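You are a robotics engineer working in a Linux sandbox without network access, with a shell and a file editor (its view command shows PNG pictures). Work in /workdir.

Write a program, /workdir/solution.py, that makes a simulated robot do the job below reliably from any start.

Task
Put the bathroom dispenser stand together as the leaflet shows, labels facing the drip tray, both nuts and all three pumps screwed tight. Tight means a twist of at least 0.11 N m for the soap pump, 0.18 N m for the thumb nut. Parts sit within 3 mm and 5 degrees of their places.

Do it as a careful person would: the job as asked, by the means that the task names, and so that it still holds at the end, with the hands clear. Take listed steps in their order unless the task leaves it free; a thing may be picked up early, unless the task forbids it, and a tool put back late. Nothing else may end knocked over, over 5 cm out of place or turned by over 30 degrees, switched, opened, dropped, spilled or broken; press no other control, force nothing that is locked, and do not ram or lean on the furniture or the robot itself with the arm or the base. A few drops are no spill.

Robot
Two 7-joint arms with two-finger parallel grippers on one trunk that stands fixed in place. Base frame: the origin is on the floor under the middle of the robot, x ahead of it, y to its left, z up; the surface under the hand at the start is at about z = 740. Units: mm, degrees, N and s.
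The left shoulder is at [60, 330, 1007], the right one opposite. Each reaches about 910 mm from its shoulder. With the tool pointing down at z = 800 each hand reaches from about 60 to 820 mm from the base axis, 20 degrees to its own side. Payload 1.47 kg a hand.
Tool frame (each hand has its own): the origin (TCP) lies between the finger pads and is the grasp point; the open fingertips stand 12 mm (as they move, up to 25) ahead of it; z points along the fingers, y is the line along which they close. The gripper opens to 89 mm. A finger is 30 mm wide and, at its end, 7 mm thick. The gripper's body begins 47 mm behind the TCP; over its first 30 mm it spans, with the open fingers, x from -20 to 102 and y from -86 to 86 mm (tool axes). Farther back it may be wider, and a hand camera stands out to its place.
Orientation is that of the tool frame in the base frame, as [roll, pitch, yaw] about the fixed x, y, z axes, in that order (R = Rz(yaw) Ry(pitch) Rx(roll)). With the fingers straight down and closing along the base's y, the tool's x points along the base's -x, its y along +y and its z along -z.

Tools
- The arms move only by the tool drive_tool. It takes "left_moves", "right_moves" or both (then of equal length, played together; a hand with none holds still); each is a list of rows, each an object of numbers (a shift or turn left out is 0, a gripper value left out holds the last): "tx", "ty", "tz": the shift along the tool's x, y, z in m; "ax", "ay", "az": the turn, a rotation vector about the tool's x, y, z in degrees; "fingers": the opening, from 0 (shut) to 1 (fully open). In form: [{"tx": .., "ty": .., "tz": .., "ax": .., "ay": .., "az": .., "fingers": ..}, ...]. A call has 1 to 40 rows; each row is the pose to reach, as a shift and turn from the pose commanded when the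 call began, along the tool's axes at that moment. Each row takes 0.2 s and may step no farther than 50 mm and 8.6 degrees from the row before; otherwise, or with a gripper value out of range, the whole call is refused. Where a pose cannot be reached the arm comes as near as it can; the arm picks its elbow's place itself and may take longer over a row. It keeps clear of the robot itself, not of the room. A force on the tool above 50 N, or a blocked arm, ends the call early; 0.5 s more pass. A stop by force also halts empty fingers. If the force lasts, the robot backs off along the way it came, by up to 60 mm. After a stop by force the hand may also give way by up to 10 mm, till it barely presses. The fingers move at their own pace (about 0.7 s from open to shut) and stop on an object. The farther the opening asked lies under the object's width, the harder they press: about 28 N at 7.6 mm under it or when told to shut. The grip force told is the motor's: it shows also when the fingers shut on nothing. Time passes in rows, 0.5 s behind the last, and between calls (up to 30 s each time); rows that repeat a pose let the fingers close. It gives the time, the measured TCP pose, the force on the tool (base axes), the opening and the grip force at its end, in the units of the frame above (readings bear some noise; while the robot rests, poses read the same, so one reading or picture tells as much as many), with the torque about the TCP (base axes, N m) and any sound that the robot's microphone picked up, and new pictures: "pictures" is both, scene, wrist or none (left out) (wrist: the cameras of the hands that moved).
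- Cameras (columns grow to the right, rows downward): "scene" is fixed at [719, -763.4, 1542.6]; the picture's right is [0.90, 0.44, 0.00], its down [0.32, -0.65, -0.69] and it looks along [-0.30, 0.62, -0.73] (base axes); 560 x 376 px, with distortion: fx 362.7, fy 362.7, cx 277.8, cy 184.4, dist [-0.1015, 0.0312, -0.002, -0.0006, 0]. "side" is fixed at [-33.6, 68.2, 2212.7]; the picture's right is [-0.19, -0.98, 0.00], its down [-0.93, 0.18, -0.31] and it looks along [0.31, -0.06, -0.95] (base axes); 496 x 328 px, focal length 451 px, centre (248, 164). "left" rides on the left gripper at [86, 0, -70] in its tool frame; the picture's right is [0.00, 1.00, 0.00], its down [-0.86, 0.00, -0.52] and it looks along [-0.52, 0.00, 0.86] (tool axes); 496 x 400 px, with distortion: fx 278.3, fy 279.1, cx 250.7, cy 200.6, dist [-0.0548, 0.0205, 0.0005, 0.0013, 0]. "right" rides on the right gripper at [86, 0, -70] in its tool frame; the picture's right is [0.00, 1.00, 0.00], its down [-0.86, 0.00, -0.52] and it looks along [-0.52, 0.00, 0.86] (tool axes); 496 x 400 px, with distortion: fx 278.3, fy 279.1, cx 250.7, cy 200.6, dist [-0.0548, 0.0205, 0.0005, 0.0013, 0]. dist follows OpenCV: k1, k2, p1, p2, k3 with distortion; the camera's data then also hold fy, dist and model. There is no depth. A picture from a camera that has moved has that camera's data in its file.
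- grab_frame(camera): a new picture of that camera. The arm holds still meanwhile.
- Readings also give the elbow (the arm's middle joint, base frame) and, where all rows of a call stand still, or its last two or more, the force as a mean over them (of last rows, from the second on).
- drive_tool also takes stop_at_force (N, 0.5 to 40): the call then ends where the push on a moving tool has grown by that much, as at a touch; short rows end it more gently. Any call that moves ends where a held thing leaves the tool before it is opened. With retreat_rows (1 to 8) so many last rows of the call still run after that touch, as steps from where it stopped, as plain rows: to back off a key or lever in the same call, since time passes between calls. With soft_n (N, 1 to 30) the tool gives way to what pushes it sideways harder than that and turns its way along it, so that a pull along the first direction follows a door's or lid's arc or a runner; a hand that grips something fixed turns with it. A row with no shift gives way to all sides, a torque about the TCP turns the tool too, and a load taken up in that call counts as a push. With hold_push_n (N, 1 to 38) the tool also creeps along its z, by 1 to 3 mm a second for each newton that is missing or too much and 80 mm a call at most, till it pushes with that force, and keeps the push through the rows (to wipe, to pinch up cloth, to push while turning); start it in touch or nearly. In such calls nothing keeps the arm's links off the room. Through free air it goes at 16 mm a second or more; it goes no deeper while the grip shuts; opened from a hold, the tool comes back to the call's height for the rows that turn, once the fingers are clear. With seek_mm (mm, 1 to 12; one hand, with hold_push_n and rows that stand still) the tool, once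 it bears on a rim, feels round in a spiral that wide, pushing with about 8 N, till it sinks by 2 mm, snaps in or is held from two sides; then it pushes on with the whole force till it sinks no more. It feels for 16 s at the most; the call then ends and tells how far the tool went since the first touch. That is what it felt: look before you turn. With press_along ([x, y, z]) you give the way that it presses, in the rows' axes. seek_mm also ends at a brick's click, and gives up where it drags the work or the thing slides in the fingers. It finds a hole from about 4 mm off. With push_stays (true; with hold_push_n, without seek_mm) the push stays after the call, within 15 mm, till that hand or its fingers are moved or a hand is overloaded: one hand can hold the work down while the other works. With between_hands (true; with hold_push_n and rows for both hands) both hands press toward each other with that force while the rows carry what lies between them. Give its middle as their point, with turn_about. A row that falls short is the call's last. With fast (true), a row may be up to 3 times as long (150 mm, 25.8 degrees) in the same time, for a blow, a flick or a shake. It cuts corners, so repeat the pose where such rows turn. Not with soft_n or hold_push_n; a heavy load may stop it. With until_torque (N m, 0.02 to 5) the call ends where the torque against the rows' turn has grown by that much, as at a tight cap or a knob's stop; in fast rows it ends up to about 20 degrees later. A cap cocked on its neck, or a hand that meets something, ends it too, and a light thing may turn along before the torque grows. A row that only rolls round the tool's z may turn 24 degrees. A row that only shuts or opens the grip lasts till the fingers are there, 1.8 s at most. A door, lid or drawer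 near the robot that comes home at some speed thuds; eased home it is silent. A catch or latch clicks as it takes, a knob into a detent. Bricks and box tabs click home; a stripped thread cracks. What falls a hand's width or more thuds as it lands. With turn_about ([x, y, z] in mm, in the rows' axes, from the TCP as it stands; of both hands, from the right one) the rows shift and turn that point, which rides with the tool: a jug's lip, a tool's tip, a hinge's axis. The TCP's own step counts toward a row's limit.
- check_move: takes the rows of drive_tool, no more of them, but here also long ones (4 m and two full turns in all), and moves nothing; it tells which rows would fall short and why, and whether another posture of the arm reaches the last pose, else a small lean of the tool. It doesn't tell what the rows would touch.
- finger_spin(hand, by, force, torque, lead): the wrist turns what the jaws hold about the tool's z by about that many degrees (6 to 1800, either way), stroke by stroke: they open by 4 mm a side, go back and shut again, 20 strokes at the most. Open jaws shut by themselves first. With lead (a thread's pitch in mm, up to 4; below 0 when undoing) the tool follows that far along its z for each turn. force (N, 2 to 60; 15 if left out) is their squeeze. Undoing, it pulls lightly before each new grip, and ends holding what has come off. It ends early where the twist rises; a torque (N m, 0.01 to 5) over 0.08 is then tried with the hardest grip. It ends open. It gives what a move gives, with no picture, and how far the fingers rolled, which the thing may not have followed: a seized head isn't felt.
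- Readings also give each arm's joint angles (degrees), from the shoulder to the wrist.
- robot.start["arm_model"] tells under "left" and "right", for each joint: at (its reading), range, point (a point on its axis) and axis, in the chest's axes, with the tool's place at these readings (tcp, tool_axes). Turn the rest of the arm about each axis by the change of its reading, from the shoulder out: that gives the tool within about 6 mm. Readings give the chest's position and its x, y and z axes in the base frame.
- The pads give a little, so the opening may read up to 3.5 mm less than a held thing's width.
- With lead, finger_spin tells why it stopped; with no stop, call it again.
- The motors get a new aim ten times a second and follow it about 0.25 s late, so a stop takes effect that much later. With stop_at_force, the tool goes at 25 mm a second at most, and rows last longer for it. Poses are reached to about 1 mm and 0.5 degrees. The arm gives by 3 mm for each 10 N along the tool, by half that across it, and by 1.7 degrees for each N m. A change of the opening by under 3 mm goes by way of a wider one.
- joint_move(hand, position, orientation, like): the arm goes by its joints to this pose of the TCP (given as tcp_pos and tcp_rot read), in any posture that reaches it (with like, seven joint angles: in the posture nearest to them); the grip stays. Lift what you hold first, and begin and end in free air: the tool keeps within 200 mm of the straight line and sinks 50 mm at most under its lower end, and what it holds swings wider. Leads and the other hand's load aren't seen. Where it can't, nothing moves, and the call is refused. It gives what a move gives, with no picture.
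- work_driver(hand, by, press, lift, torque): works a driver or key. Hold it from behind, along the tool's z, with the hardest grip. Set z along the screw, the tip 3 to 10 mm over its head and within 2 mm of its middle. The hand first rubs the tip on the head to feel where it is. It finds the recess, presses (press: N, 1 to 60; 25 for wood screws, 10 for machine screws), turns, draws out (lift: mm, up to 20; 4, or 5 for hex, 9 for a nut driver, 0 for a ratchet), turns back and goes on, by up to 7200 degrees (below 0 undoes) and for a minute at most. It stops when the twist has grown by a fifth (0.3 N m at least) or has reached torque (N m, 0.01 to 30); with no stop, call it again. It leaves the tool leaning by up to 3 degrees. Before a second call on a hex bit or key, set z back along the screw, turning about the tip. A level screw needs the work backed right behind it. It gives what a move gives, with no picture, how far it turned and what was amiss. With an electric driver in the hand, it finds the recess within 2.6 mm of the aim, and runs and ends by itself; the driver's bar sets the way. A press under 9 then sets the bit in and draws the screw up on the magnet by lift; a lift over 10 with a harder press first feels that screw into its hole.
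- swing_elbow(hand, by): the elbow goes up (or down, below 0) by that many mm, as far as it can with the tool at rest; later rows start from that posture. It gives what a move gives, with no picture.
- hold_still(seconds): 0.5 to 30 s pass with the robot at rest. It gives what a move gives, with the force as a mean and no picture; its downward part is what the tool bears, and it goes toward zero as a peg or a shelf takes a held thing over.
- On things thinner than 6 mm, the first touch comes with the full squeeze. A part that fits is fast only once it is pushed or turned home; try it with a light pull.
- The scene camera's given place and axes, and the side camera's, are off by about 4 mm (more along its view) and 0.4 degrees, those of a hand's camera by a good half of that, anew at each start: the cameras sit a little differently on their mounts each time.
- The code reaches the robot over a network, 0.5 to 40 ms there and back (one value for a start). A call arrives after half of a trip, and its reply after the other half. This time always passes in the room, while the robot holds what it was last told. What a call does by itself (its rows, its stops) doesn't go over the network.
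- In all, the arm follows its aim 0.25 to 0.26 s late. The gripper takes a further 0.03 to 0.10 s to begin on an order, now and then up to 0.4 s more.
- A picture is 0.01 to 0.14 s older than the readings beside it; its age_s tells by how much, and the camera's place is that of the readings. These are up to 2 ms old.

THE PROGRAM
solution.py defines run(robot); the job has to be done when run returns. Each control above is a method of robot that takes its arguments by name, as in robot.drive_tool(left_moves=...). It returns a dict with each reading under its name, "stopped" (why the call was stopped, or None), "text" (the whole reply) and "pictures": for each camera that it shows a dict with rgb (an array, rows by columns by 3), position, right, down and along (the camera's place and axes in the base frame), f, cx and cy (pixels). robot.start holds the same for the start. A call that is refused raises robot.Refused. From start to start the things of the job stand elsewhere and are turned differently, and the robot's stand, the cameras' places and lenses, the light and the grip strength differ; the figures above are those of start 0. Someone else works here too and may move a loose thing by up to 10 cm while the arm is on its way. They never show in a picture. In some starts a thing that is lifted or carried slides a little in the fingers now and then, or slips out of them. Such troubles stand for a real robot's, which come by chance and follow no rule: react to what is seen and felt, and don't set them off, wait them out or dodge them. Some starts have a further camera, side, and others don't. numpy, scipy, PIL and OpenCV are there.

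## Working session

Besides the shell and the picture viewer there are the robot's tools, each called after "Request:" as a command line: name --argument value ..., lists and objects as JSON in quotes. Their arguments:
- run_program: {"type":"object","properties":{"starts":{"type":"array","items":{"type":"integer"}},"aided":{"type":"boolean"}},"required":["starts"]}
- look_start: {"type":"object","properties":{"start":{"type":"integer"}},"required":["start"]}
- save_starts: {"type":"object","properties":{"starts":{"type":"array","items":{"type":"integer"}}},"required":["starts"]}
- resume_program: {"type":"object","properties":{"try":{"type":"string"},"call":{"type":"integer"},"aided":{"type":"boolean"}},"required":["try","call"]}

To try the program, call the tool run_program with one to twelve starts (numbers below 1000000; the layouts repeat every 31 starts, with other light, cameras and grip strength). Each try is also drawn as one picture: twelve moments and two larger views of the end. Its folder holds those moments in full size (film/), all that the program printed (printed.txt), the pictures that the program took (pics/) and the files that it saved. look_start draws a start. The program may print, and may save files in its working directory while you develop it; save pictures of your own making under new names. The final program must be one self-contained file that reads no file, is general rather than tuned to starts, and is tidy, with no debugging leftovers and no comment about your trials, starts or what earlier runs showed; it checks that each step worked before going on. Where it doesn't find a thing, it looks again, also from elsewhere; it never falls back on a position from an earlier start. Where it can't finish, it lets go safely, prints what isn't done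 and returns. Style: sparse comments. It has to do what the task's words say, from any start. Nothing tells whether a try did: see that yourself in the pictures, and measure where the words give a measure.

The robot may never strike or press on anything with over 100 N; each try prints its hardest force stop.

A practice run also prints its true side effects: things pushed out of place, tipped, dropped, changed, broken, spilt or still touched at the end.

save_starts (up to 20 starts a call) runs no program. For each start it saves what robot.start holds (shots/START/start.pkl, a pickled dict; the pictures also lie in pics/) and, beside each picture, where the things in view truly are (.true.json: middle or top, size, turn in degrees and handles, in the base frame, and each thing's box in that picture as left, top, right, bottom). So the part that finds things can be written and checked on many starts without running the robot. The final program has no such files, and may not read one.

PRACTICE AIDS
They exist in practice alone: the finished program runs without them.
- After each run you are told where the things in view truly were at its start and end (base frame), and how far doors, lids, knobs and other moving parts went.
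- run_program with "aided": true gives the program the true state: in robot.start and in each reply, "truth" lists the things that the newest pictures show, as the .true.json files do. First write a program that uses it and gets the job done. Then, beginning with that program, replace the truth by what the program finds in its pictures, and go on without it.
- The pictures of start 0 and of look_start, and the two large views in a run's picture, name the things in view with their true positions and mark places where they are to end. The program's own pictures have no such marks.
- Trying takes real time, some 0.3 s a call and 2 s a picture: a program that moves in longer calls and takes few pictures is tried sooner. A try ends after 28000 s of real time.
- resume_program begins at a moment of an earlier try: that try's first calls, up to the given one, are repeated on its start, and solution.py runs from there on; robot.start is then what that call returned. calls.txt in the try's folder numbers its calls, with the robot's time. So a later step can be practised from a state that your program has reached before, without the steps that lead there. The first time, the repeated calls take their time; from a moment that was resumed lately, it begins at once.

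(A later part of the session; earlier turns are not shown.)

```bash
cd /workdir; cat src/p4_arm.py src/p5_room.py
```

```text
# ---------------------------------------------------------------- arms

def about(axis, point, angles):
    """Poses that turn about a line, one for each angle."""
    poses = np.tile(np.eye(4), (len(angles), 1, 1))
    poses[:, :3, :3] = Rotation.from_rotvec(np.outer(angles, axis), degrees=True).as_matrix()
    poses[:, :3, 3] = point - poses[:, :3, :3] @ point
    return poses


def signed_angle(a, b, axis):
    return np.degrees(np.arctan2(np.sum(np.cross(a, b) * axis, -1), np.sum(a * b, -1)))


class Chain:
    """An arm's kinematics. Its postures keep the elbow up, in the plane of shoulder and wrist."""

    def __init__(self, model, chest):
        self.limits = np.array(model["range"], float)
        self.axes, self.points = unit(model["axis"]) @ chest[:3, :3].T, apply(chest, model["point"])
        self.tool = chest @ frame(aimed(model["tool_axes"][2], model["tool_axes"][0]), model["tcp"])
        links = self.links(-np.array([model["at"]]))[0]
        self.axes = np.einsum("kij,kj->ki", links[:, :3, :3], self.axes)
        self.points = np.einsum("kij,kj->ki", links[:, :3, :3], self.points) + links[:, :3, 3]
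        self.tool, self.shoulder = links[6] @ self.tool, self.points[1]

    def links(self, joints):
        steps = [about(*joint) for joint in zip(self.axes, self.points, np.transpose(joints))]
        return np.stack(list(itertools.accumulate(steps, np.matmul)), 1)

    def forward(self, joints):
        return self.links(joints)[:, 6] @ self.tool

    def reaching(self, wrist):
        """Azimuth, upper arm's rise and forearm's rise that bring the wrist here, and the reach left over."""
        upper, fore = (d[0] + 1j * d[2] for d in (self.points[3] - self.shoulder, self.points[5] - self.points[3]))
        d = wrist - self.shoulder
        span = norm(d[..., :2]) + 1j * d[..., 2]
        cosine = (abs(upper) ** 2 + abs(span) ** 2 - abs(fore) ** 2) / (2 * abs(upper) * abs(span))
        elbow = abs(upper) * np.exp(1j * (np.angle(span) + np.arccos(np.clip(cosine, -1, 1))))
        spare = abs(upper) + abs(fore) - abs(span)
        return np.arctan2(d[..., 1], d[..., 0]), np.angle(elbow / upper), np.angle((span - elbow) / fore), spare

    def solve(self, poses, near=None, spare=6):
        """Joint angles for each pose; NaN where it is out of reach."""
        def wrist(moves):
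            point = moves[..., :3, :3] @ self.points[5] + moves[..., :3, 3]
            azimuth, upper, fore, left = self.reaching(point)
            rise = fore + np.arctan2(self.axes[4, 2], self.axes[4, 0])
            forearm = np.stack([np.cos(rise) * np.cos(azimuth), np.cos(rise) * np.sin(azimuth), np.sin(rise)], -1)
            return azimuth, upper, fore, left, forearm, moves[..., :3, :3] @ self.axes[5]

        moves = np.reshape(poses, (-1, 4, 4)) @ inverse(self.tool)
        rolls = np.linspace(*self.limits[6] + [4, -4], 58)
        *_, forearm, hinge = wrist(moves[:, None] @ about(self.axes[6], self.points[6], -rolls))
        skew = np.sum(forearm * hinge, -1)
        rows, cols = np.nonzero(skew[:, :-1] * skew[:, 1:] < 0)
        result = np.full((len(moves), 7), np.nan)
        if not len(rows):
            return result
        roll = rolls[cols] + (rolls[1] - rolls[0]) * skew[rows, cols] / (skew[rows, cols] - skew[rows, cols + 1])
        azimuth, upper, fore, left, forearm, hinge = wrist(moves[rows] @ about(self.axes[6], self.points[6], -roll))
        level = np.c_[-np.sin(azimuth), np.cos(azimuth), 0 * azimuth] * self.axes[5, 1]
        ahead = moves[rows, :3, :3] @ self.axes[6]
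        joints = np.c_[np.degrees(azimuth) * self.axes[0, 2], -np.degrees(upper) * self.axes[1, 1], 0 * roll,
                       np.degrees(upper - fore) * self.axes[3, 1], signed_angle(level, hinge, forearm),
                       signed_angle(forearm * (self.axes[4] @ self.axes[6]), ahead, hinge), roll]
        joints[:, 3] = (joints[:, 3] + 90) % 360 - 90
        good = (left > spare) & np.all((joints > self.limits[:, 0] + 4) & (joints < self.limits[:, 1] - 4), 1)
        if near is None:
            cost = np.abs(joints[:, 4])
        else:
            cost = np.abs(joints - np.broadcast_to(near, result.shape)[rows]).max(1)
        order = np.argsort(-cost[good])
        result[rows[good][order]] = joints[good][order]
        return result


class Arm:
    """One arm's readings and moves. Its aim is the pose last commanded."""

    def __init__(self, robot, state, side):
        self.robot, self.state, self.side = robot, state, side
        self.outward = 1 if side == "left" else -1
        chest = frame(np.transpose(state["chest axes"]), state["chest position"])
        self.chain = Chain(state["arm_model"][side], chest)
        self.mount, self.aim, self.asked = np.zeros(6), self.pose, self.opening

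    def reading(self, name):
        return np.array(self.state[f"{self.side}_{name}"], float)

    @property
    def pose(self):
        return frame(Rotation.from_euler("xyz", self.reading("tcp_rot"), degrees=True).as_matrix(),
                     self.reading("tcp_pos"))

    @property
    def joints(self):
        return self.reading("joint angles")

    @property
    def posture(self):
        """The joint angles that the chain gives for the aim."""
        joints = self.chain.solve(self.aim, self.joints, spare=0)[0]
        return joints if np.abs(joints - self.joints).max() < 90 else self.joints

    @property
    def opening(self):
        return float(self.reading("grip_width"))

    @property
    def wound(self):
        """The last joint's angle, counted clockwise as seen from behind the hand."""
        return self.joints[6] * np.sign(self.chain.axes[6] @ self.chain.tool[:3, 2])

    def call(self, name, **arguments):
        try:
            reply = getattr(self.robot, name)(**arguments)
        except self.robot.Refused as refusal:
            raise Trouble(f"the {self.side} arm refused {name}: {refusal}") from refusal
        self.state.update(reply)
        return reply

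    def look(self, table_from):
        picture = self.call("grab_frame", camera=self.side)["pictures"][self.side]
        return View(picture, self.mount, self.pose, self.opening, table_from)

    def drive(self, twists, **options):
        """Sends rows of shift and turn from the aim; gives the reason if it was stopped."""
        rows = [dict(zip(("tx", "ty", "tz", "ax", "ay", "az"), (twist / np.repeat([1000, 1], 3)).tolist()),
                     fingers=float(np.clip(self.asked / OPEN, 0, 1))) for twist in np.array(twists, float)]
        stopped = self.call("drive_tool", **{f"{self.side}_moves": rows}, **options)["stopped"]
        self.aim = self.aim @ shift(*twists[-1][:3]) @ turn(*twists[-1][3:])
        if "hold_push_n" in options or stopped:
            self.aim = self.pose
        elif norm((self.aim - self.pose)[:3, 3]) > 7 + norm(self.reading("ft_force")):
            self.aim, stopped = self.pose, "the hand fell short"
        return stopped

    def follow(self, poses, **options):
        for first in range(0, len(poses), 40):
            steps = [inverse(self.aim) @ pose for pose in poses[first:first + 40]]
            stopped = self.drive([np.r_[step[:3, 3], rotation_between(np.eye(4), step)] for step in steps], **options)
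            if stopped:
                return stopped
        return None

    def line(self, goal, step=25, **options):
        far, angle = norm(goal[:3, 3] - self.aim[:3, 3]), norm(rotation_between(self.aim, goal))
        count = int(max(far / step, angle / min(8, step))) + 1
        return self.follow([blend(self.aim, goal, (i + 1) / count) for i in range(count)], **options)

    def slide(self, way, **options):
        return self.line(shift(*way) @ self.aim, **options)

    def line_up(self, goal, within=0.5, angle=0.4, **options):
        """Corrects what the readings show to be left of the way to the goal."""
        for attempt in range(6):
            offset, askew = (goal - self.pose)[:3, 3], rotation_between(self.pose, goal)
            askew *= norm(askew) > angle and attempt < 3
            if norm(offset * [1, 1, 0.5]) < within and not askew.any():
                break
            stopped = self.line(nudged(self.aim, np.r_[offset, askew]), **options)
            if stopped or norm(self.reading("ft_force")[:2]) > 4:
                return stopped
        return None

    def travel(self, path, room):
        """Drives the tool along the poses that these postures give, slowly where there is little room."""
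        poses = self.chain.forward(path)
        turns = Rotation.from_matrix(poses[1:, :3, :3] @ np.swapaxes(poses[:-1, :3, :3], 1, 2)).magnitude()
        rows = np.max([norm(np.diff(poses[:, :3, 3], axis=0)) / 47, np.degrees(turns) / 8.1,
                       np.abs(np.diff(path, axis=0)).max(1) / 11], 0)
        room = ndimage.minimum_filter1d(np.r_[10, room[1:-1], 10], 7)
        done = np.r_[0, np.cumsum(rows * np.interp(room[1:], (8, 30), (2.2, 1)) + 1e-6)]
        marks = np.linspace(0, done[-1], int(done[-1]) + 2)[1:]
        return self.follow(self.chain.forward(np.transpose([np.interp(marks, done, angles) for angles in path.T])))

    def roll(self, angle, step=23.5, **options):
        count = int(abs(angle) / step) + 1
        return self.drive([(0, 0, 0, 0, 0, angle * (i + 1) / count) for i in range(count)], **options)

    def grip(self, opening):
        self.asked = opening
        self.drive([np.zeros(6)])
        return self.opening

    def jump(self, joints):
        goal = self.chain.forward(joints[None])[0]
        angles = Rotation.from_matrix(goal[:3, :3]).as_euler("xyz", degrees=True)
        stopped = self.call("joint_move", hand=self.side, position=goal[:3, 3].tolist(),
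                            orientation=angles.tolist(), like=joints.tolist())["stopped"]
        self.aim = self.pose if stopped else goal
        return stopped


# ---------------------------------------------------------------- room to move
# Hands and arms are clouds of balls: rows of x, y, z and radius.

DOWN = frame(np.diag([-1.0, 1.0, -1.0]))
TRUNK_FRONT, AMPLE = 150.0, 30.0


def box_balls(box, margin):
    radius = min(box.half.min(), 14)
    centres = box.mid + lattice(*[np.linspace(-s, s, int(np.ceil(1.6 * s / radius)) + 1) for s in box.half - radius])
    return np.c_[centres, np.full(len(centres), radius + margin)]


@functools.cache
def hand_balls(opening):
    tip, y = finger_reach(opening), opening / 2
    finger = np.vstack([box_balls(Box(15, (y, y + 6.5), (tip - 45, tip)), 0),
                        box_balls(Box(9, (y, y + 13), (tip - 45, tip - 12)), 0),
                        box_balls(Box(17, (y, y + 19), (tip - 52, tip - 38)), 2),
                        box_balls(Box(17, (20, 54 + 0.38 * opening), (-75, -40)), 3)])
    body = [Box((-25, 33), 52, (-150, -45)), Box((-56, -33), 18, (-115, -80)),
            Box((77, 112), 13, (-96, -64)), Box((37, 95), 13, (-128, -88))]
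    wrist = [(0, 0, -back, 46) for back in (135, 165, 195, 225, 255)]
    return np.vstack([finger, finger * [1, -1, 1, 1], *(box_balls(box, 5) for box in body), wrist])


def placed(poses, points):
    return points[:, :3] @ np.swapaxes(poses[..., :3, :3], -1, -2) + poses[..., None, :3, 3]


def shifted(pose, shifts):
    poses = np.tile(pose, (len(shifts), 1, 1))
    poses[:, :3, 3] += shifts
    return poses


def gaps(centres, radii, things, table=TABLE, trunk=TRUNK_FRONT, most=AMPLE):
    """How far each ball is from the things, the table and the trunk."""
    radii = np.broadcast_to(radii, centres.shape[:-1]).ravel()
    flat = centres.reshape(-1, 3)
    result = np.minimum(np.minimum(flat[:, 2] - table, flat[:, 0] - trunk) - radii, most)
    for thing in things:
        corners = apply(thing.pose, thing.bounds.corners)
        near = np.flatnonzero(flat[:, 2] - radii < corners[:, 2].max() + most)
        for k in (0, 1):
            near = near[np.abs(flat[near, k] - corners[:, k].mean()) - radii[near] < np.ptp(corners[:, k]) / 2 + most]
        if len(near):
            found = thing.distance(flat[near], radii[near] + most) - radii[near]
            result[near] = np.minimum(result[near], found)
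    return result.reshape(centres.shape[:-1])


def hand_gap(poses, opening, things, **limits):
    balls = hand_balls(round(opening))
    return gaps(placed(poses, balls), balls[:, 3], things, **limits).min(-1)


def arm_gap(arm, joints, things):
    links, chain = arm.chain.links(joints), arm.chain
    elbow, wrist = (placed(links[:, k], chain.points[k:k + 1]) for k in (3, 5))
    parts = np.linspace(0, 1, 8)[:, None]
    centres = elbow + parts * (wrist - elbow)
    return gaps(centres, 58, things, trunk=-np.inf).min(-1)


def strain(joints):
    """How awkward postures are; infinite where they are of no use."""
    bend, twist, pitch, roll = joints[..., 3], np.abs(joints[..., 4]), joints[..., 5], np.abs(joints[..., 6])
    cost = (ramp(bend, 65, 40) + 2 * ramp(twist, 50, 125) + ramp(pitch, 100, 128) + 1.5 * ramp(pitch, 25, 5)
            + ramp(roll, 130, 168))
    return np.where((twist < 125) & (pitch > -50) & (pitch < 128) & (roll < 168), cost, np.inf)


def way_length(a, b):
    return np.abs(a - b).max(-1) / 100


def slide(arm, joints, pose, way, opening, things, least):
    """The posture at the end of a straight shift of the hand; None where reach or room is lacking."""
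    count = int(norm(way) / 9) + 1
    poses = shifted(pose, np.linspace(0, 1, count + 1)[1:, None] * way)
    path = arm.chain.solve(poses, joints)
    if not np.isfinite(strain(path)).all() or np.abs(np.diff(np.vstack([joints, path]), axis=0)).max() > 9:
        return None
    if hand_gap(poses, opening, things).min() < least or arm_gap(arm, path, things).min() < 0:
        return None
    return path[-1]


def climb(arm, joints):
    """Postures that lift the hand in steps of 10 mm: straight up as far as the arm can, then from the shoulder."""
    pose, path = arm.chain.forward(joints[None])[0], [joints]
    step = np.degrees(10 / max(norm((pose[:3, 3] - arm.chain.shoulder)[:2]), 300))
    for posture in arm.chain.solve(shifted(pose, np.arange(10, 500, 10)[:, None] * UP), joints):
        if not np.isfinite(strain(posture)) or np.abs(posture - path[-1]).max() > 9:
            pitch = np.cos(np.radians(path[-1][4])) * (path[-1][5] < 125)
            posture = path[-1] + step * np.array([0, -1, 0, 0, 0, pitch, 0])
        path.append(posture)


def route(arm, end, opening, things, load=None):
    """Postures that lead to this one, as low as there is room, and the room at each; load is points in the tool frame."""
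    def room(path):
        poses = arm.chain.forward(path)
        carried = AMPLE if load is None else gaps(placed(poses, load), 0, things).min(-1)
        return np.minimum(np.minimum(hand_gap(poses, opening, things), arm_gap(arm, path, things) + 10), carried)

    climbs = [climb(arm, joints) for joints in (arm.posture, end)]
    heights = [arm.chain.forward(path[:1])[0, 2, 3] for path in climbs]
    for height in (0, 840, 880, 920, 960, 1000, 1050, 1120, 1200):
        up, down = (path[:max(0, int(height - z) // 10) + 1] for path, z in zip(climbs, heights))
        across = np.linspace(up[-1], down[-1], int(np.abs(up[-1] - down[-1]).max() / 2) + 2)
        rooms = [room(leg) for leg in (up, across, down)]
        done = np.linspace(0, 8 * np.abs(up[-1] - down[-1]).max(), len(across))
        needed = np.minimum(np.minimum(rooms[0][0] + 0.2 * done, rooms[2][0] + 0.2 * done[::-1]), 22)
        if np.all(rooms[1] > needed - 2) and all(gap.min() > min(gap[0], 8) - 2 for gap in rooms[::2]):
            return np.vstack([up, across, down[::-1]]), np.r_[rooms[0], rooms[1], rooms[2][::-1]]
    return None


def camera_poses(point, distance, ways):
    """Tool poses that look at the point from these directions, with the point above the fingers in the picture."""
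    return np.array([frame(aimed(-way, side * np.cross(UP, way)), point + distance * way) @ turn(x=-12)
                     for way in ways for side in (1, -1)]) @ inverse(CAMERA)


def directions(*rises):
    return np.vstack([circle(12) * np.cos(rise) + UP * np.sin(rise) for rise in np.radians(rises)])


# ---------------------------------------------------------------- plans for moving a thing

APPROACH_GAP, RELEASE_GAP = 14, 8


class Target:
    """Poses at which a thing may be set down, on a base or else on the table.

    Gates are the heights at which the hand lines up on the way down; slack is how high the thing may be let go.
    """

    def __init__(self, poses, base=None, gates=(6,), slack=5, costs=0, from_above=False):
        self.local, self.base, self.gates, self.slack = np.array(poses), base, gates, slack
        self.costs, self.from_above, self.hover = costs + np.zeros(len(poses)), from_above, gates[0] + 20

    @property
    def poses(self):
        return self.base.pose @ self.local if self.base else self.local


Grasp = collections.namedtuple("Grasp", "pose width cost")
Pick = collections.namedtuple("Pick", "arm grasp approach joints lift")
Place = collections.namedtuple("Place", "target index joints retreat")


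@functools.cache
def grasps_of(kind):
    """The tool poses, in a thing's frame, that its holds allow."""
    thing, result = kind(pose=np.eye(4)), []
    for point, way, width, depths, cost in kind.holds:
        for rank, depth in enumerate(depths):
            poses = np.array([frame(aimed(-UP, side * np.cross(UP, way)), point) @ turn(y=lean)
                              @ shift(z=depth - finger_reach(width)) for side in (1, -1) for lean in range(0, 360, 15)])
            centres = [(placed(poses, balls), balls[:, 3])
                       for balls in (hand_balls(round(width + gap)) for gap in (3, APPROACH_GAP))]
            free = np.min([(thing.distance(c, 60) - radii).min(1) for c, radii in centres], 0) > 0.5
            result += [Grasp(pose, width, cost + 0.6 * rank) for pose in poses[free]]
    return result


def exits(thing, things):
    """The shifts that draw a thing clear of its neighbours."""
    ways = [45 * UP] + [110 * way + rise * UP for rise in (30, 8) for way in circle(16)]
    skin = apply(thing.pose, thing.skin(6))
    now = gaps(skin, 0, things, table=0)
    parts = np.linspace(0, 1, 13)[1:, None, None]
    free = (way for way in ways if np.all(gaps(skin + parts * way, 0, things, table=0) > np.minimum(now, 0) - 2.5))
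    first = next(free, None)
    return [] if first is None else [first] if first is ways[0] else [first, *free]


def plan_pick(arm, thing, grasp, things, lifts):
    pose, opening = thing.pose @ grasp.pose, grasp.width + APPROACH_GAP
    joints = arm.chain.solve(pose)
    if not np.isfinite(strain(joints[0])) or arm_gap(arm, joints, things)[0] < 0:
        return None
    if min(hand_gap(pose, width, things) for width in (opening, grasp.width)) < 0.8:
        return None
    lift = next((way for way in lifts if slide(arm, joints[0], pose, way, grasp.width, things, 0.5) is not None), None)
    for approach in (-75 * pose[:3, 2], 75 * UP, 75 * unit(UP - pose[:3, 2])) if lift is not None else ():
        standoff = slide(arm, joints[0], pose, approach, opening, things + [thing], 0.8)
        if standoff is not None:
            return Pick(arm, grasp, approach, standoff, lift)
    return None


def plan_place(arm, thing, grasp, target, index, things):
    set_down = copy.copy(thing)
    set_down.pose = target.poses[index]
    pose, opening = shift(z=target.slack / 2) @ set_down.pose @ grasp.pose, grasp.width + RELEASE_GAP
    joints = arm.chain.solve(pose)
    if not np.isfinite(strain(joints[0])) or arm_gap(arm, joints, things)[0] < 0:
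        return None
    hover = slide(arm, joints[0], pose, target.hover * UP, grasp.width, things, -1.5)
    for retreat in (-60 * pose[:3, 2], 60 * UP, 60 * unit(UP - pose[:3, 2])) if hover is not None else ():
        if slide(arm, joints[0], pose, retreat, opening, things + [set_down], -1.5) is not None:
            return Place(target, index, hover, retreat)
    return None


def pose_cost(poses, joints):
    """Favours an easy posture, a hand that points down and a camera that is not under it."""
    lean, camera = np.degrees(np.arccos(np.clip(-poses[..., 2, 2], -1, 1))), poses[..., 2, 0]
    return np.where(lean < 100, strain(joints) + lean / 40 + 2 * ramp(camera, -0.4, -0.9), np.inf)


def pick_options(arms, thing, things):
    """Rows of arm, grasp, posture and cost for the likeliest ways to take a thing."""
    options, grasps = [], grasps_of(type(thing))
    for width in {grasp.width for grasp in grasps}:
        chosen = [grasp for grasp in grasps if grasp.width == width]
        poses = thing.pose @ np.array([grasp.pose for grasp in chosen])
        kept = np.flatnonzero(poses[:, 2, 2] < 0.15)
        kept = kept[hand_gap(poses[kept], width, []) > 0.8]
        room = np.minimum(*(hand_gap(poses[kept], width + gap, things, most=8) for gap in (0, APPROACH_GAP)))
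        kept, room = kept[room > 0.8], room[room > 0.8]
        for arm in arms if len(kept) else ():
            joints = arm.chain.solve(poses[kept])
            costs = pose_cost(poses[kept], joints) + way_length(joints, arm.joints) + 3 * ramp(room, 4, 0.8)
            options += [(arm, chosen[i], posture, cost + chosen[i].cost)
                        for i, posture, cost in zip(kept, joints, costs) if np.isfinite(cost)]
    return sorted(options, key=lambda option: option[3])[:4000 // max(1, len(arms))]


def pairings(options, target, things):
    """Pairs of an option's and a target pose's number, the likeliest first."""
    options, rows = options[:max(40, 9000 // len(target.local))], []
    for number, (arm, grasp, joints, cost) in enumerate(options):
        if not target.from_above or grasp.pose[2, 2] < -0.99:
            poses = shift(z=target.slack / 2) @ target.poses @ grasp.pose
            if poses[0, 2, 2] < 0.18 or target.base is None:
                ends = arm.chain.solve(poses)
                costs = cost + target.costs + pose_cost(poses, ends) + way_length(ends, joints)
                rows += [(costs[i], number, i, poses[i], grasp.width) for i in np.flatnonzero(np.isfinite(costs))]
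    rows.sort(key=lambda row: row[0])
    for first in range(0, min(len(rows), 1500), 100):
        batch = [(cost, number, i, hand_gap(pose, width + RELEASE_GAP, things, most=8))
                 for cost, number, i, pose, width in rows[first:first + 100]]
        batch.sort(key=lambda row: row[0] + 3 * ramp(row[3], 5, -1.5))
        yield from (row[1:3] for row in batch if row[3] > -1.5)


def plan_move(arms, thing, target, things, accept=lambda pose: True, lifts=None):
    """A pick and a place that bring the thing to the target, or None."""
    lifts = lifts or exits(thing, things)
    options = pick_options(arms, thing, things) if lifts else []
    pick_for = functools.cache(lambda number: plan_pick(options[number][0], thing, options[number][1], things, lifts))
    accepted = functools.cache(lambda index: accept(target.poses[index]))
    for number, index in pairings(options, target, things):
        pick = pick_for(number)
        place = pick and plan_place(pick.arm, thing, pick.grasp, target, index, things)
        if place and accepted(index):
            return pick, place
    return None


def free_spots(thing, things, area, liked, count=60):
    """A target of resting poses on the open table; liked gives a cost for each place."""
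    spots = lattice(*(np.arange(low, high, 30) for low, high in area), (TABLE,))
    skin, poses, costs = thing.skin(30), [], []
    for rest, yaw in itertools.product(thing.set_downs, range(0, 360, 30)):
        turned = shifted(turn(z=yaw) @ rest, spots)
        room = gaps(placed(turned, skin), 0, things, table=0, most=60).min(1)
        cost = np.where(room > 15, 3 * ramp(room, 60, 15) + liked(spots), np.inf)
        best = np.argsort(cost)[:3 * count // (12 * len(thing.set_downs)):3]
        poses += [turned[i] for i in best if np.isfinite(cost[i])]
        costs += [cost[i] for i in best if np.isfinite(cost[i])]
    if not poses:
        raise Trouble(f"there is no room on the table for the {thing.name}")
    return Target(poses, costs=np.array(costs))


# ---------------------------------------------------------------- plans for sliding the stand

UPRIGHT_REACH, FRICTION_RADIUS = 688.0, 120.0


def spare_reach(arms, poses):
    """The reach left to an upright hand at the farthest place where something is screwed on."""
    places = placed(poses, lattice(SOCKETS + POSTS, (ROW,), (0,)))[..., :2]
    return UPRIGHT_REACH - np.min([norm(places - arm.chain.shoulder[:2]) for arm in arms], 0).max(-1)


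def dragged(pose, hook, pulls, steps=8):
    """The stand's poses along the way, for each straight pull at this point of it."""
    poses = [np.tile(pose, (len(pulls), 1, 1))]
    for _ in range(steps):
        lever = poses[-1][:, :3, :3] @ hook
        angles = np.cross(lever, pulls / steps)[:, 2] / (FRICTION_RADIUS ** 2 + hook @ hook)
        moved = about(UP, np.zeros(3), np.degrees(angles)) @ poses[-1]
        moved[:, :3, 3] = poses[-1][:, :3, 3] + lever + pulls / steps - moved[:, :3, :3] @ hook
        poses.append(moved)
    return np.stack(poses, 1)


def plan_drag(arms, stand, things, area):
    """Arm, hooked tool pose, pull, the stand's poses on the way and the loose things that are in it."""
    pulls = lattice(np.arange(-260, 41, 20), np.arange(-280, 281, 20), (0,))
    rim, options = Box(142, 55, (6, 6.1)).skin(20)[::2], []
    for socket in SOCKETS:
        hook = np.array([socket, ROW, 0])
        poses = dragged(stand.pose, hook, pulls)
        ends = placed(poses[:, -1], rim)
        spare = spare_reach(arms, poses[:, -1])
        for i in np.flatnonzero((spare > 0) & (ends[..., 0].min(1) > area[0][0] - 45)):
            swept = placed(poses[i], rim)
            close = [t for t in things if gaps(swept[1:], 0, [t], table=0).min()
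                     < min(25 if isinstance(t, Bottle) else 12, gaps(swept[0], 0, [t], table=0).min() - 1)]
            if all(t.loose for t in close):
                cost = norm(pulls[i]) / 100 + 1.5 * len(close) + 2 * ramp(spare[i], 30, 0)
                options.append((cost, socket, pulls[i], poses[i], close))
    for _, socket, pull, poses, close in sorted(options, key=lambda option: option[0])[:150]:
        rest = [t for t in things if t not in close]
        for arm, yaw in itertools.product(arms, (0, 180, 90, -90)):
            tool = stand.pose @ shift(socket, ROW, PLATE + 2 + finger_reach(0)) @ turn(z=yaw) @ DOWN
            joints = arm.chain.solve(tool)[0]
            posts = [solid.distance(placed(inverse(stand.pose) @ tool, hand_balls(0))) - hand_balls(0)[:, 3]
                     for solid in stand.solids[5:]]
            if strain(joints) < 2 and np.min(posts) > 8 and all(
                    slide(arm, joints, tool, way, 0, rest, 4) is not None for way in (pull + 22 * unit(pull), 70 * UP)):
                return arm, tool, pull, poses, close
    return None
```

```bash
cd /workdir; cat src/p6_cell.py
```

```text
# ---------------------------------------------------------------- moving about and finding things

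SURVEY = ((440, 130), (700, 130), (700, 430), (440, 440))
WHOLE_TABLE = ((230, 1000), (-720, 720))


def around(point, reach):
    return [(value - reach, value + reach) for value in point[:2]]


class Cell:
    """The arms, and what is known of the things. A thing without a pose has not been found."""

    def __init__(self, robot):
        state = dict(robot.start)
        self.arms = [Arm(robot, state, side) for side in ("right", "left")]
        self.busy, self.held = None, None
        self.stand, self.tray, self.bar, self.holder = Stand(), Tray(), Bar(), Holder()
        self.bottles = [Bottle("shampoo", "green"), Bottle("conditioner", "cream"), Bottle("body wash", "brown")]
        self.nuts, self.pumps = [Nut() for _ in POSTS], [Pump() for _ in SOCKETS]
        self.parts = [self.bar, self.tray, *self.bottles, *self.pumps, *self.nuts]
        self.leaflet, self.rest = Leaflet(), Rest()
        self.things = [self.leaflet, self.holder, self.rest, self.stand, *self.parts]
        self.area = np.array([(440.0, 800.0), (-450.0, 450.0)])

    def known(self, *but):
        return [thing for thing in self.things if thing.pose is not None and thing not in but]

    def parking(self, arm):
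        return arm.chain.solve(upright(300, 560 * arm.outward, 180 + 40 * arm.outward, 1150) @ DOWN)[0]

    def park(self):
        if self.busy:
            self.go(self.busy, self.parking(self.busy), 0)
            self.busy = None

    def go(self, arm, joints, opening=None, load=None):
        """Brings one arm to a posture, with the other out of its way."""
        if self.busy is not arm:
            self.park()
            self.busy = arm
        way = route(arm, joints, max(arm.opening, opening or 0), self.known(self.held), load)
        if way is None:
            raise Trouble(f"the {arm.side} arm has no free way")
        if opening is not None:
            arm.asked = opening
        if arm.travel(*way):
            raise Trouble(f"the {arm.side} arm was stopped on its way")

    def look(self):
        return self.busy.look(self.area[0, 0])

    def look_at(self, point, distance, ways=directions(75, 55), arms=None, but=None):
        """A view of the point from the handiest of these directions."""
        options, things = [], self.known()
        poses = np.vstack([camera_poses(point, distance * part, ways) for part in (1, 1.25)])
        eyes = placed(poses, CAMERA[None, :3, 3])[:, 0]
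        marks = point + 15 * np.r_[circle(6), [UP]]
        hidden = [np.any([marks[:, 2] < 0] + [t.hides(eye, marks) for t in things if t is not but], 0) for eye in eyes]
        costs = 6 * np.mean(hidden, 1) + norm(eyes - point) / distance * 3 + 99 * (hand_gap(poses, 0, things) < 22)
        for arm in arms or self.arms:
            joints = arm.chain.solve(poses)
            total = costs + strain(joints) + 2 * way_length(joints, arm.joints) + 2 * (arm is not self.busy)
            options += [(cost, arm, posture) for cost, posture in zip(total, joints) if cost < 99]
        for _, arm, joints in sorted(options, key=lambda option: option[0])[:12]:
            if route(arm, joints, arm.opening, things) is not None:
                self.go(arm, joints, 0)
                return self.look()
        return None

    def look_round(self, point, distance, count, rises, **choices):
        """Views of the point from several sides, as far as they can be had."""
        views, ways = [], directions(*rises)
        while len(views) < count and len(ways):
            view = self.look_at(point, distance, ways, **choices)
            if view is None:
                break
            views.append(view)
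            ways = ways[unit(ways[:, :2]) @ unit((view.eye - point)[:2]) < 0.4]
        return views

    def survey(self):
        views, camera = [], frame(aimed(-UP, (0, -1, 0)))
        for arm in self.arms:
            for x, y in SURVEY:
                joints = arm.chain.solve(shift(x, y * arm.outward, TABLE + 425) @ camera @ inverse(CAMERA))[0]
                self.go(arm, joints, 0)
                views.append(self.look())
        return views

    def spot(self, thing, views, region, count=5):
        """Searches the views for a thing; True if it shows there."""
        before = thing.pose
        others = [t for t in self.known(thing) if not (t.fitted and thing is self.stand)]
        found = bool(views) and search(thing, views, others, region, count) > thing.sure
        thing.pose, thing.views = (thing.pose, list(views)) if found else (None, [])
        thing.label_found = False
        if found and thing is self.stand and before is not None:
            self.carry_along(before)
        return found

    def carry_along(self, before):
        for part in self.known():
            if part.fitted:
                part.pose = self.stand.pose @ inverse(before) @ part.pose

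    def hunt(self, thing, near=None, anywhere=True):
        """Looks for a thing: where it was last, over the whole table, then round whatever could hide it."""
        before = thing.pose
        if near is not None:
            spot = np.r_[np.clip(near[:2], *self.area.T), TABLE + 20]
            for distance, count in ((330, 1), (270, 3)):
                thing.pose = before
                if self.spot(thing, self.look_round(spot, distance, count, (75, 55)), around(spot, 220)):
                    return
        thing.pose = before
        if anywhere and self.spot(thing, self.survey(), WHOLE_TABLE):
            return
        for cover in [self.holder, self.stand, *self.pumps, self.tray, self.bar]:
            if cover.pose is not None and cover is not thing and not cover.fitted:
                spot = np.r_[cover.middle[:2], TABLE + 30]
                views = self.look_round(spot, 260, 4, (60, 45), but=cover)
                for some in (views, *itertools.combinations(views, 2)):
                    if self.spot(thing, some, around(spot, 60 + norm(cover.bounds.half)), 8):
                        return
        raise Trouble(f"the {thing.name} is nowhere to be seen")

    def confirm(self, thing, view):
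        """Refines a thing's pose with a new view; False if that doesn't show it there."""
        before, things = thing.pose, self.known()
        earlier = [v for v in thing.views if v.sees(thing.corners, ()).any()][-3:] if isinstance(thing, Pump) else []
        if thing is self.stand:
            fit(thing, [view], things, FLAT, (5, 2.5, 1.2, 0.8))
        else:
            settle(thing, earlier + [view], things)
        if edge_support(thing, [view], things) * np.sqrt(shade_support(thing, [view], things)) < 0.7 * thing.sure:
            thing.pose = before
            return False
        thing.views = thing.views[-8:] + [view]
        if isinstance(thing, Bottle) and norm(rotation_between(before, thing.pose)) > 25:
            thing.label_found = False
        if thing is self.stand:
            self.carry_along(before)
        return True

    def check(self, thing, view):
        """Makes sure of a thing and its loose neighbours; False if it took further looking."""
        lost = [] if self.confirm(thing, view) else [thing]
        for other in self.known(thing):
            near = other.loose and not other.fitted and other.distance(thing.corners).min() < 70
            if near and view.sees(other.corners, self.known(other)).mean() > 0.7 and not self.confirm(other, view):
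                lost.append(other)
        for other in lost:
            self.hunt(other, other.middle)
        return not lost

    def read_label(self, bottle):
        ways = directions(55, 40)
        for _ in range(5):
            faces = find_label(bottle, self.known())
            if bottle.label_found:
                return
            view = self.look_at(bottle.middle, 230, ways[np.max(ways @ faces.T, 1) > 0.45], but=bottle)
            if view is None:
                return
            ways = ways[ways @ unit(view.eye - bottle.middle) < 0.97]
            self.check(bottle, view)

    def get_bearings(self):
        """Finds the things, and the errors in the mounts of the hand cameras."""
        for arm in self.arms:
            arm.jump(self.parking(arm))
        views = self.survey()
        self.spot(self.leaflet, views, ((600, 1000), WHOLE_TABLE[1]))
        for thing in (self.holder, self.bar, self.tray, self.stand, *self.bottles):
            self.spot(thing, views, WHOLE_TABLE)
        if self.bar.pose is not None and self.bar.pose[2, 3] > TABLE + 5:
            self.rest.pose = self.bar.pose @ shift(z=TABLE - self.bar.pose[2, 3])
        if self.stand.pose is None:
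            self.hunt(self.stand)
        calibrate(self.known(self.leaflet, self.rest), views, self.known(), views[::len(SURVEY)])
        for thing in self.pumps + self.nuts:
            self.spot(thing, views, WHOLE_TABLE)
        self.area = np.transpose([f(np.vstack([t.corners for t in self.known(self.leaflet)])[:, :2], 0)
                                  for f in (np.min, np.max)]) + [15, -15]
        close = [view for arm in self.arms[::-1]
                 for view in self.look_round(self.stand.middle - 35 * UP, 240, 3, (70, 50), arms=[arm], but=self.stand)]
        flat = [t for t in self.known(self.leaflet, self.rest) if not isinstance(t, Pump)]
        calibrate(flat, views + close, self.known(), close, (4, 2, 1.2, 0.8, 0.8))
        for thing in self.known():
            thing.views += close
        for thing in self.parts:
            if thing.pose is None:
                self.hunt(thing, anywhere=False)
```

```bash
cd /workdir; cat src/p7_job.py
```

```text
# ---------------------------------------------------------------- the job

PUMP_RESTING, PUMP_HOME, NUT_RESTING, NUT_HOME = BOTTLE_TOP - 68.4, BOTTLE_TOP - 74.0, STUD_TOP - 2.5, POST_TOP + BAR_TOP
SCREWING_HEIGHT = TABLE + NUT_HOME + 29.2
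TOUCH = {"stop_at_force": 6}

Thread = collections.namedtuple("Thread", "width opening lift needed aim")
NUT_THREAD, PUMP_THREAD = Thread(26.3, 38, 0, 0.18, 0.28), Thread(31.6, 46, 46, 0.11, 0.21)


class Job(Cell):
    def take(self, thing, pick):
        arm, goal, way = pick.arm, thing.pose @ pick.grasp.pose, unit(pick.approach)
        start = shift(*pick.approach) @ goal
        if norm((start - arm.aim)[:3, 3]) > 3 or norm(rotation_between(arm.aim, start)) > 2:
            arm.line(start)
        stopped = arm.line(shift(*5 * way) @ goal, **TOUCH) or arm.line_up(goal, 1, 1.5, **TOUCH)
        if stopped and norm((arm.pose - goal)[:3, 3]) > 5:
            arm.line(start)
            raise Trouble(f"the hand met something on its way to the {thing.name}")
        if abs(arm.grip(0) - pick.grasp.width) > 4.5:
            arm.grip(pick.grasp.width + APPROACH_GAP)
            arm.line(start)
            raise Trouble(f"the fingers missed the {thing.name}")
        self.held, thing.views = thing, []
        if arm.slide(pick.lift, stop_at_force=14):
            raise Trouble(f"the {thing.name} did not come free")

    def in_hand(self, thing, grasp, view):
        """The grasp as the camera shows it."""
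        tool, things = self.busy.pose, self.known()
        basis = freedom((6, 0.3, 5), (1, 6, 0.5), tool[:3, :3])
        for slips in ([(0, 0, 0)], itertools.product((-7, 0, 7), (0, 8), (-15, 0, 15))):
            variants = [tool @ shift(x, 0, z) @ turn(y=tilt) @ inverse(grasp.pose) for x, z, tilt in slips]
            support = best_fit(thing, variants, [view], things, basis, (6, 3, 1.5, 1))
            if support > 0.4:
                break
        if support < 0.2:
            raise Trouble(f"the {thing.name} doesn't show in the hand")
        return grasp._replace(pose=inverse(thing.pose) @ tool)

    def lower(self, grasp, place, feel):
        """Lowers the held thing onto its place; False if it stays too high."""
        arm, target = self.busy, place.target
        goal = target.poses[place.index] @ grasp.pose
        for height in target.gates:
            gate = shift(z=height) @ goal
            if arm.line(gate, **TOUCH) or arm.line_up(gate, angle=0.3 if target.base else 2, **TOUCH):
                break
        else:
            arm.slide((0, 0, -3 - target.gates[-1]), step=3, **TOUCH)
        if feel and (arm.pose - goal)[2, 3] > target.slack:
            arm.drive([np.zeros(6)] * 2, hold_push_n=9, seek_mm=4, press_along=(-arm.pose[2, :3]).tolist())
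        return (arm.pose - goal)[2, 3] < target.slack

    def put(self, thing, grasp, place):
        arm, target = self.busy, place.target
        self.go(arm, place.joints, load=apply(inverse(grasp.pose), thing.skin(10)))
        for attempt in range(4):
            thing.pose, view = arm.pose @ inverse(grasp.pose), self.look()
            grasp = self.in_hand(thing, grasp, view)
            if target.base and not self.confirm(self.stand, view):
                raise Trouble("the stand is not where it was")
            if target.base in self.bottles:
                fit(target.base, [view], self.known(), freedom((0.7, 0.7, 0), (0, 0, 0.5)), (2, 1))
            hover = shift(z=target.hover) @ target.poses[place.index] @ grasp.pose
            if norm((hover - arm.aim)[:3, 3]) > 4 or norm(rotation_between(arm.aim, hover)) > 2:
                arm.line(hover, step=8)
            if self.lower(grasp, place, attempt > 0 and target.base is not None):
                break
            arm.line(hover)
        else:
            raise Trouble(f"the {thing.name} does not go home")
        if abs(arm.opening - grasp.width) > 5:
            raise Trouble(f"the {thing.name} has left the hand")
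        arm.grip(grasp.width + RELEASE_GAP)
        self.held, thing.pose = None, target.poses[place.index]
        arm.slide(place.retreat)

    def carry(self, thing, plan):
        """Takes a thing after a fresh look at it, and sets it down; gives its target, or None if there is no plan."""
        seen_from = None
        for _ in range(6):
            move = plan()
            if move is None:
                return None
            pick, place = move
            self.go(pick.arm, pick.joints, pick.grasp.width + APPROACH_GAP)
            if seen_from is not None and norm((pick.arm.pose - seen_from)[:3, 3]) < 60:
                break
            planned, seen_from = thing.pose, pick.arm.pose
            if not self.check(thing, self.look()):
                seen_from = None
            elif norm(thing.middle - apply(planned, thing.bounds.mid)) < 12 and (
                    norm(rotation_between(planned, thing.pose)) < 12):
                things = self.known(thing)
                pick = plan_pick(pick.arm, thing, pick.grasp, things, [pick.lift])
                if pick:
                    break
        else:
            raise Trouble(f"the {thing.name} does not stay where it is seen")
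        self.take(thing, pick)
        self.put(thing, pick.grasp, place)
        if place.target.base is None:
            self.check(thing, self.look())
        return place.target

    def spots(self, thing, keep_clear=()):
        shoulders = [arm.chain.shoulder[:2] for arm in self.arms]

        def liked(spots):
            reaches = np.array([norm(spots[:, :2] - shoulder) for shoulder in shoulders])
            return (2 * ramp(np.abs(reaches.min(0) - 460), 80, 220) + ramp(reaches.max(0), 600, 800)
                    + norm((spots - thing.middle)[:, :2]) / 400)

        return free_spots(thing, self.known(thing) + list(keep_clear), self.area, liked)

    def plan_step(self, thing, target, things, keep_clear=(), lifts=None):
        """A move to the target, or else to a place on the table, if possible one that leads on to the target."""
        def leads_on(pose):
            moved = copy.copy(thing)
            moved.pose = pose
            return next(tries) < 8 and plan_move(self.arms, moved, target, things) is not None

        if isinstance(thing, Bottle) and target and not thing.label_found:
            self.read_label(thing)
            target = target if thing.label_found else None
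        move, tries = target and plan_move(self.arms, thing, target, things, lifts=lifts), itertools.count()
        if move is None:
            spots = self.spots(thing, keep_clear)
            move = target and plan_move(self.arms, thing, spots, things, leads_on, lifts)
            move = move or plan_move(self.arms, thing, spots, things, lifts=lifts)
        return move

    def bring(self, thing, target=None, keep_clear=(), waiting=()):
        """Brings a thing to the target, or just out of the way; what hinders that is set aside first."""
        lifts = None
        for _ in range(7):
            if thing.pose is None:
                self.hunt(thing)
            reached = self.carry(thing, lambda: self.plan_step(thing, target, self.known(thing), keep_clear, lifts))
            if reached is None:
                near = [t for t in self.known(thing, *waiting)
                        if t.loose and not t.fitted and t.distance(thing.corners).min() < 60]
                near.sort(key=lambda t: (self.plan_step(thing, None, self.known(thing, t), keep_clear) is None,
                                         t.distance(apply(thing.pose, thing.skin(10))).min()))
                if near:
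                    self.bring(near[0], None, keep_clear, (*waiting, thing))
                elif lifts is None:
                    lifts = [45 * UP]
                else:
                    break
            elif reached is target or target is None:
                return
        raise Trouble(f"the {thing.name} cannot be taken")

    def recover(self):
        """Gets the hand empty and clear after a step went wrong, and finds what it had held."""
        arm, thing = self.busy, self.held
        if thing and arm.opening > 2.5:
            grasp = Grasp(inverse(thing.pose) @ arm.pose, arm.opening, 0)
            spots, things = self.spots(thing), self.known(thing)
            places = (plan_place(arm, thing, grasp, spots, index, things)
                      for _, index in pairings([(arm, grasp, arm.joints, 0)], spots, things))
            with contextlib.suppress(Trouble, StopIteration):
                self.put(thing, grasp, next(filter(None, places)))
            if self.held:
                arm.slide(-250 * UP, **TOUCH)
                arm.grip(arm.opening + APPROACH_GAP)
        self.held = None
        if arm and arm.pose[2, 3] < TABLE + 180:
            arm.slide(60 * UP, stop_at_force=10)
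        if thing:
            thing.pose = None
            self.hunt(thing, arm.pose[:3, 3])

    def insist(self, step, *arguments):
        for attempts_left in range(4, -1, -1):
            try:
                return step(*arguments)
            except Trouble as trouble:
                print(trouble)
                self.recover()
                if not attempts_left:
                    raise

    def draw_stand_near(self):
        """Clears the stand, and slides it by a socket till an upright hand reaches every screw."""
        stand = self.stand
        for part in self.known(stand):
            if part.loose and not part.fitted and part.distance(apply(stand.pose, stand.skin(5))).min() < 6:
                self.bring(part)
        for _ in range(6):
            if spare_reach(self.arms, stand.pose) > -8:
                return
            plan = plan_drag(self.arms, stand, self.known(stand), self.area)
            if plan is None:
                break
            arm, tool, pull, poses, hindrances = plan
            if hindrances:
                self.bring(hindrances[0], None, [Stand(pose) for pose in poses[::2]])
                continue
            self.go(arm, arm.chain.solve(shift(z=70) @ tool)[0], 0)
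            before = stand.pose
            if not self.check(stand, self.look()):
                continue
            tool = stand.pose @ inverse(before) @ tool
            if arm.line(shift(z=26) @ tool, **TOUCH) or arm.line_up(shift(z=26) @ tool, 1.5, 2, **TOUCH):
                raise Trouble("the fingers did not get into the socket")
            arm.line(tool, **TOUCH)
            way = unit(pull)
            arm.slide(20 * way - 2 * UP, step=6)
            stopped = arm.slide(pull - 2 * UP, step=9)
            arm.slide(-17 * way + 4 * UP, step=6)
            arm.slide(70 * UP)
            stand.pose = poses[-1]
            self.hunt(stand, stand.middle)
            if stopped:
                raise Trouble("the stand did not slide")
        raise Trouble("the stand cannot be brought within reach")

    def sits(self, part, pose, loose_by=(3, 3, 0), turned_by=3):
        """Looks whether a part is at this pose, from elsewhere too if it doesn't seem so."""
        for attempt in range(3):
            view = self.look_at(part.middle, 220, directions(55, 40)[attempt::3], but=part) if attempt else self.look()
            part.pose = pose
            if view is not None:
                basis = freedom(loose_by, (0, 0, turned_by))
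                support = fit(part, [view], self.known(), basis, (4, 2, 1))
                off = inverse(pose) @ part.pose
                if support > 0.25 and norm(off[:3, 3]) < 2.8 and (abs(yaw_of(off)) < 5 or turned_by > 5):
                    return True
        part.pose = pose
        return False

    def install(self, part, target):
        self.bring(part, target)
        if not self.sits(part, part.pose):
            self.hunt(part, part.middle)
            raise Trouble(f"the {part.name} does not sit in its place")
        part.fitted = True

    def tighten(self, arm, thread):
        """Turns on in small steps; True once the twist shows the thread to be tight."""
        twists = []
        while len(twists) < 14 and arm.wound < 168:
            arm.drive([(0, 0, 0, 0, 0, 3.5)] * 3)
            twists.append(arm.reading("torque")[2])
            if len(twists) > 1 and np.mean(twists[-2:]) > thread.aim:
                return True
        return len(twists) > 8 and np.mean(twists[-4:]) > thread.needed + 0.04

    def screw(self, part, thread):
        """Turns a part home from above, stroke by stroke. A spout is kept between the fingers."""
        centre = upright(*part.pose[:2, 3], 180, SCREWING_HEIGHT) @ DOWN
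        top = shift(z=50) @ centre
        arm = min(self.arms, key=lambda a: strain(a.chain.solve(top, spare=2)[0]) + (a is not self.busy))
        middle = arm.chain.solve(top, spare=2)[0]
        sense = np.sign(arm.chain.axes[6] @ arm.chain.tool[:3, 2])
        centre = centre @ turn(z=-sense * middle[6])
        spout = signed_angle(centre[:3, 0], part.pose[:3, 1], -UP)
        for stroke in range(12):
            start = (spout + 160) % 180 - 160 if thread.lift else -160
            if stroke:
                arm.roll(start - arm.wound)
            else:
                self.go(arm, np.r_[middle[:6], sense * start], thread.opening)
            goal = centre @ turn(z=start)
            if (thread.lift or not stroke) and arm.line(shift(z=4) @ goal, **TOUCH) or arm.line_up(goal, 0.8, 1, **TOUCH):
                raise Trouble(f"the fingers did not get round the {part.name}")
            if abs(arm.grip(0) - thread.width) > 4.5:
                arm.grip(thread.opening)
                raise Trouble(f"the fingers missed the {part.name}")
            before = arm.pose
            tight = arm.roll(160 - start, hold_push_n=4, until_torque=0.13) and self.tighten(arm, thread)
            turned = signed_angle(before[:3, 0], arm.pose[:3, 0], -UP)
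            spout, part.pose = spout + turned, part.pose @ turn(z=-turned)
            arm.grip(thread.opening)
            if tight and thread.lift:
                # The bottle has turned along within its play, and is turned back to the middle of it.
                arm.grip(0)
                arm.roll(-3.5)
                arm.grip(thread.opening)
            if tight or thread.lift:
                arm.slide((thread.lift + 14 * bool(tight)) * UP if thread.lift else 60 * UP)
            if tight:
                return
        raise Trouble(f"the {part.name} does not get tight")

    def fasten(self, parts, target, home, thread):
        """Puts the handiest of these parts on its thread, unless one is there already, and screws it tight."""
        axis = target.poses[0, :3, 3]
        part = min((p for p in parts if not p.fitted), key=lambda p: np.inf if p.pose is None else norm(p.middle - axis))
        if part.pose is None or norm((part.pose[:3, 3] - axis)[:2]) > 4 or part.pose[2, 3] < axis[2] - 15:
            self.bring(part, target)
            if not self.sits(part, part.pose, (1, 1, 3), 10):
                self.hunt(part, part.middle)
                raise Trouble(f"the {part.name} did not stay on its thread")
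        self.screw(part, thread)
        if not self.sits(part, upright(*part.pose[:2, 3], yaw_of(part.pose), target.base.pose[2, 3] + home), (1, 1, 3), 15):
            raise Trouble(f"the {part.name} is not all the way down")
        part.fitted = True

    def steps(self):
        """What is to be done, in the leaflet's order."""
        stand, either_way = self.stand, [np.eye(4), turn(z=180)]
        any_way = np.array([turn(z=yaw) for yaw in range(0, 360, 15)])
        yield "finding the parts", self.get_bearings
        yield "bringing the stand within reach", self.draw_stand_near
        yield "drip tray", self.install, self.tray, Target(shift(0, TRAY_ROW, PLATE) @ either_way, stand, (16, 12, 8), 6)
        for bottle, x in zip(self.bottles, SOCKETS):
            yield bottle.name, self.install, bottle, Target([shift(x, ROW, PLATE)], stand, (24, 21, 18), 3)
        yield "lock bar", self.install, self.bar, Target(shift(0, ROW, POST_TOP) @ either_way, stand, (24, 21, 18, 15), 4)
        for number, x in enumerate(POSTS, 1):
            target = Target(shift(x, ROW, NUT_RESTING) @ any_way[::2], stand, (6, 3.5), 2.5, from_above=True)
            yield f"thumb nut {number}", self.fasten, self.nuts, target, NUT_HOME, NUT_THREAD
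        for bottle in self.bottles:
            target = Target(shift(z=PUMP_RESTING) @ any_way, bottle, (73, 10, 7), 3)
            yield f"pump of the {bottle.name}", self.fasten, self.pumps, target, PUMP_HOME, PUMP_THREAD


def run(robot):
    job = Job(robot)
    steps = list(job.steps())
    try:
        while steps:
            job.insist(*steps[0][1:])
            steps.pop(0)
    except Trouble:
        print("Not done:", ", ".join(step[0] for step in steps))
    with contextlib.suppress(Trouble):
        job.park()
```

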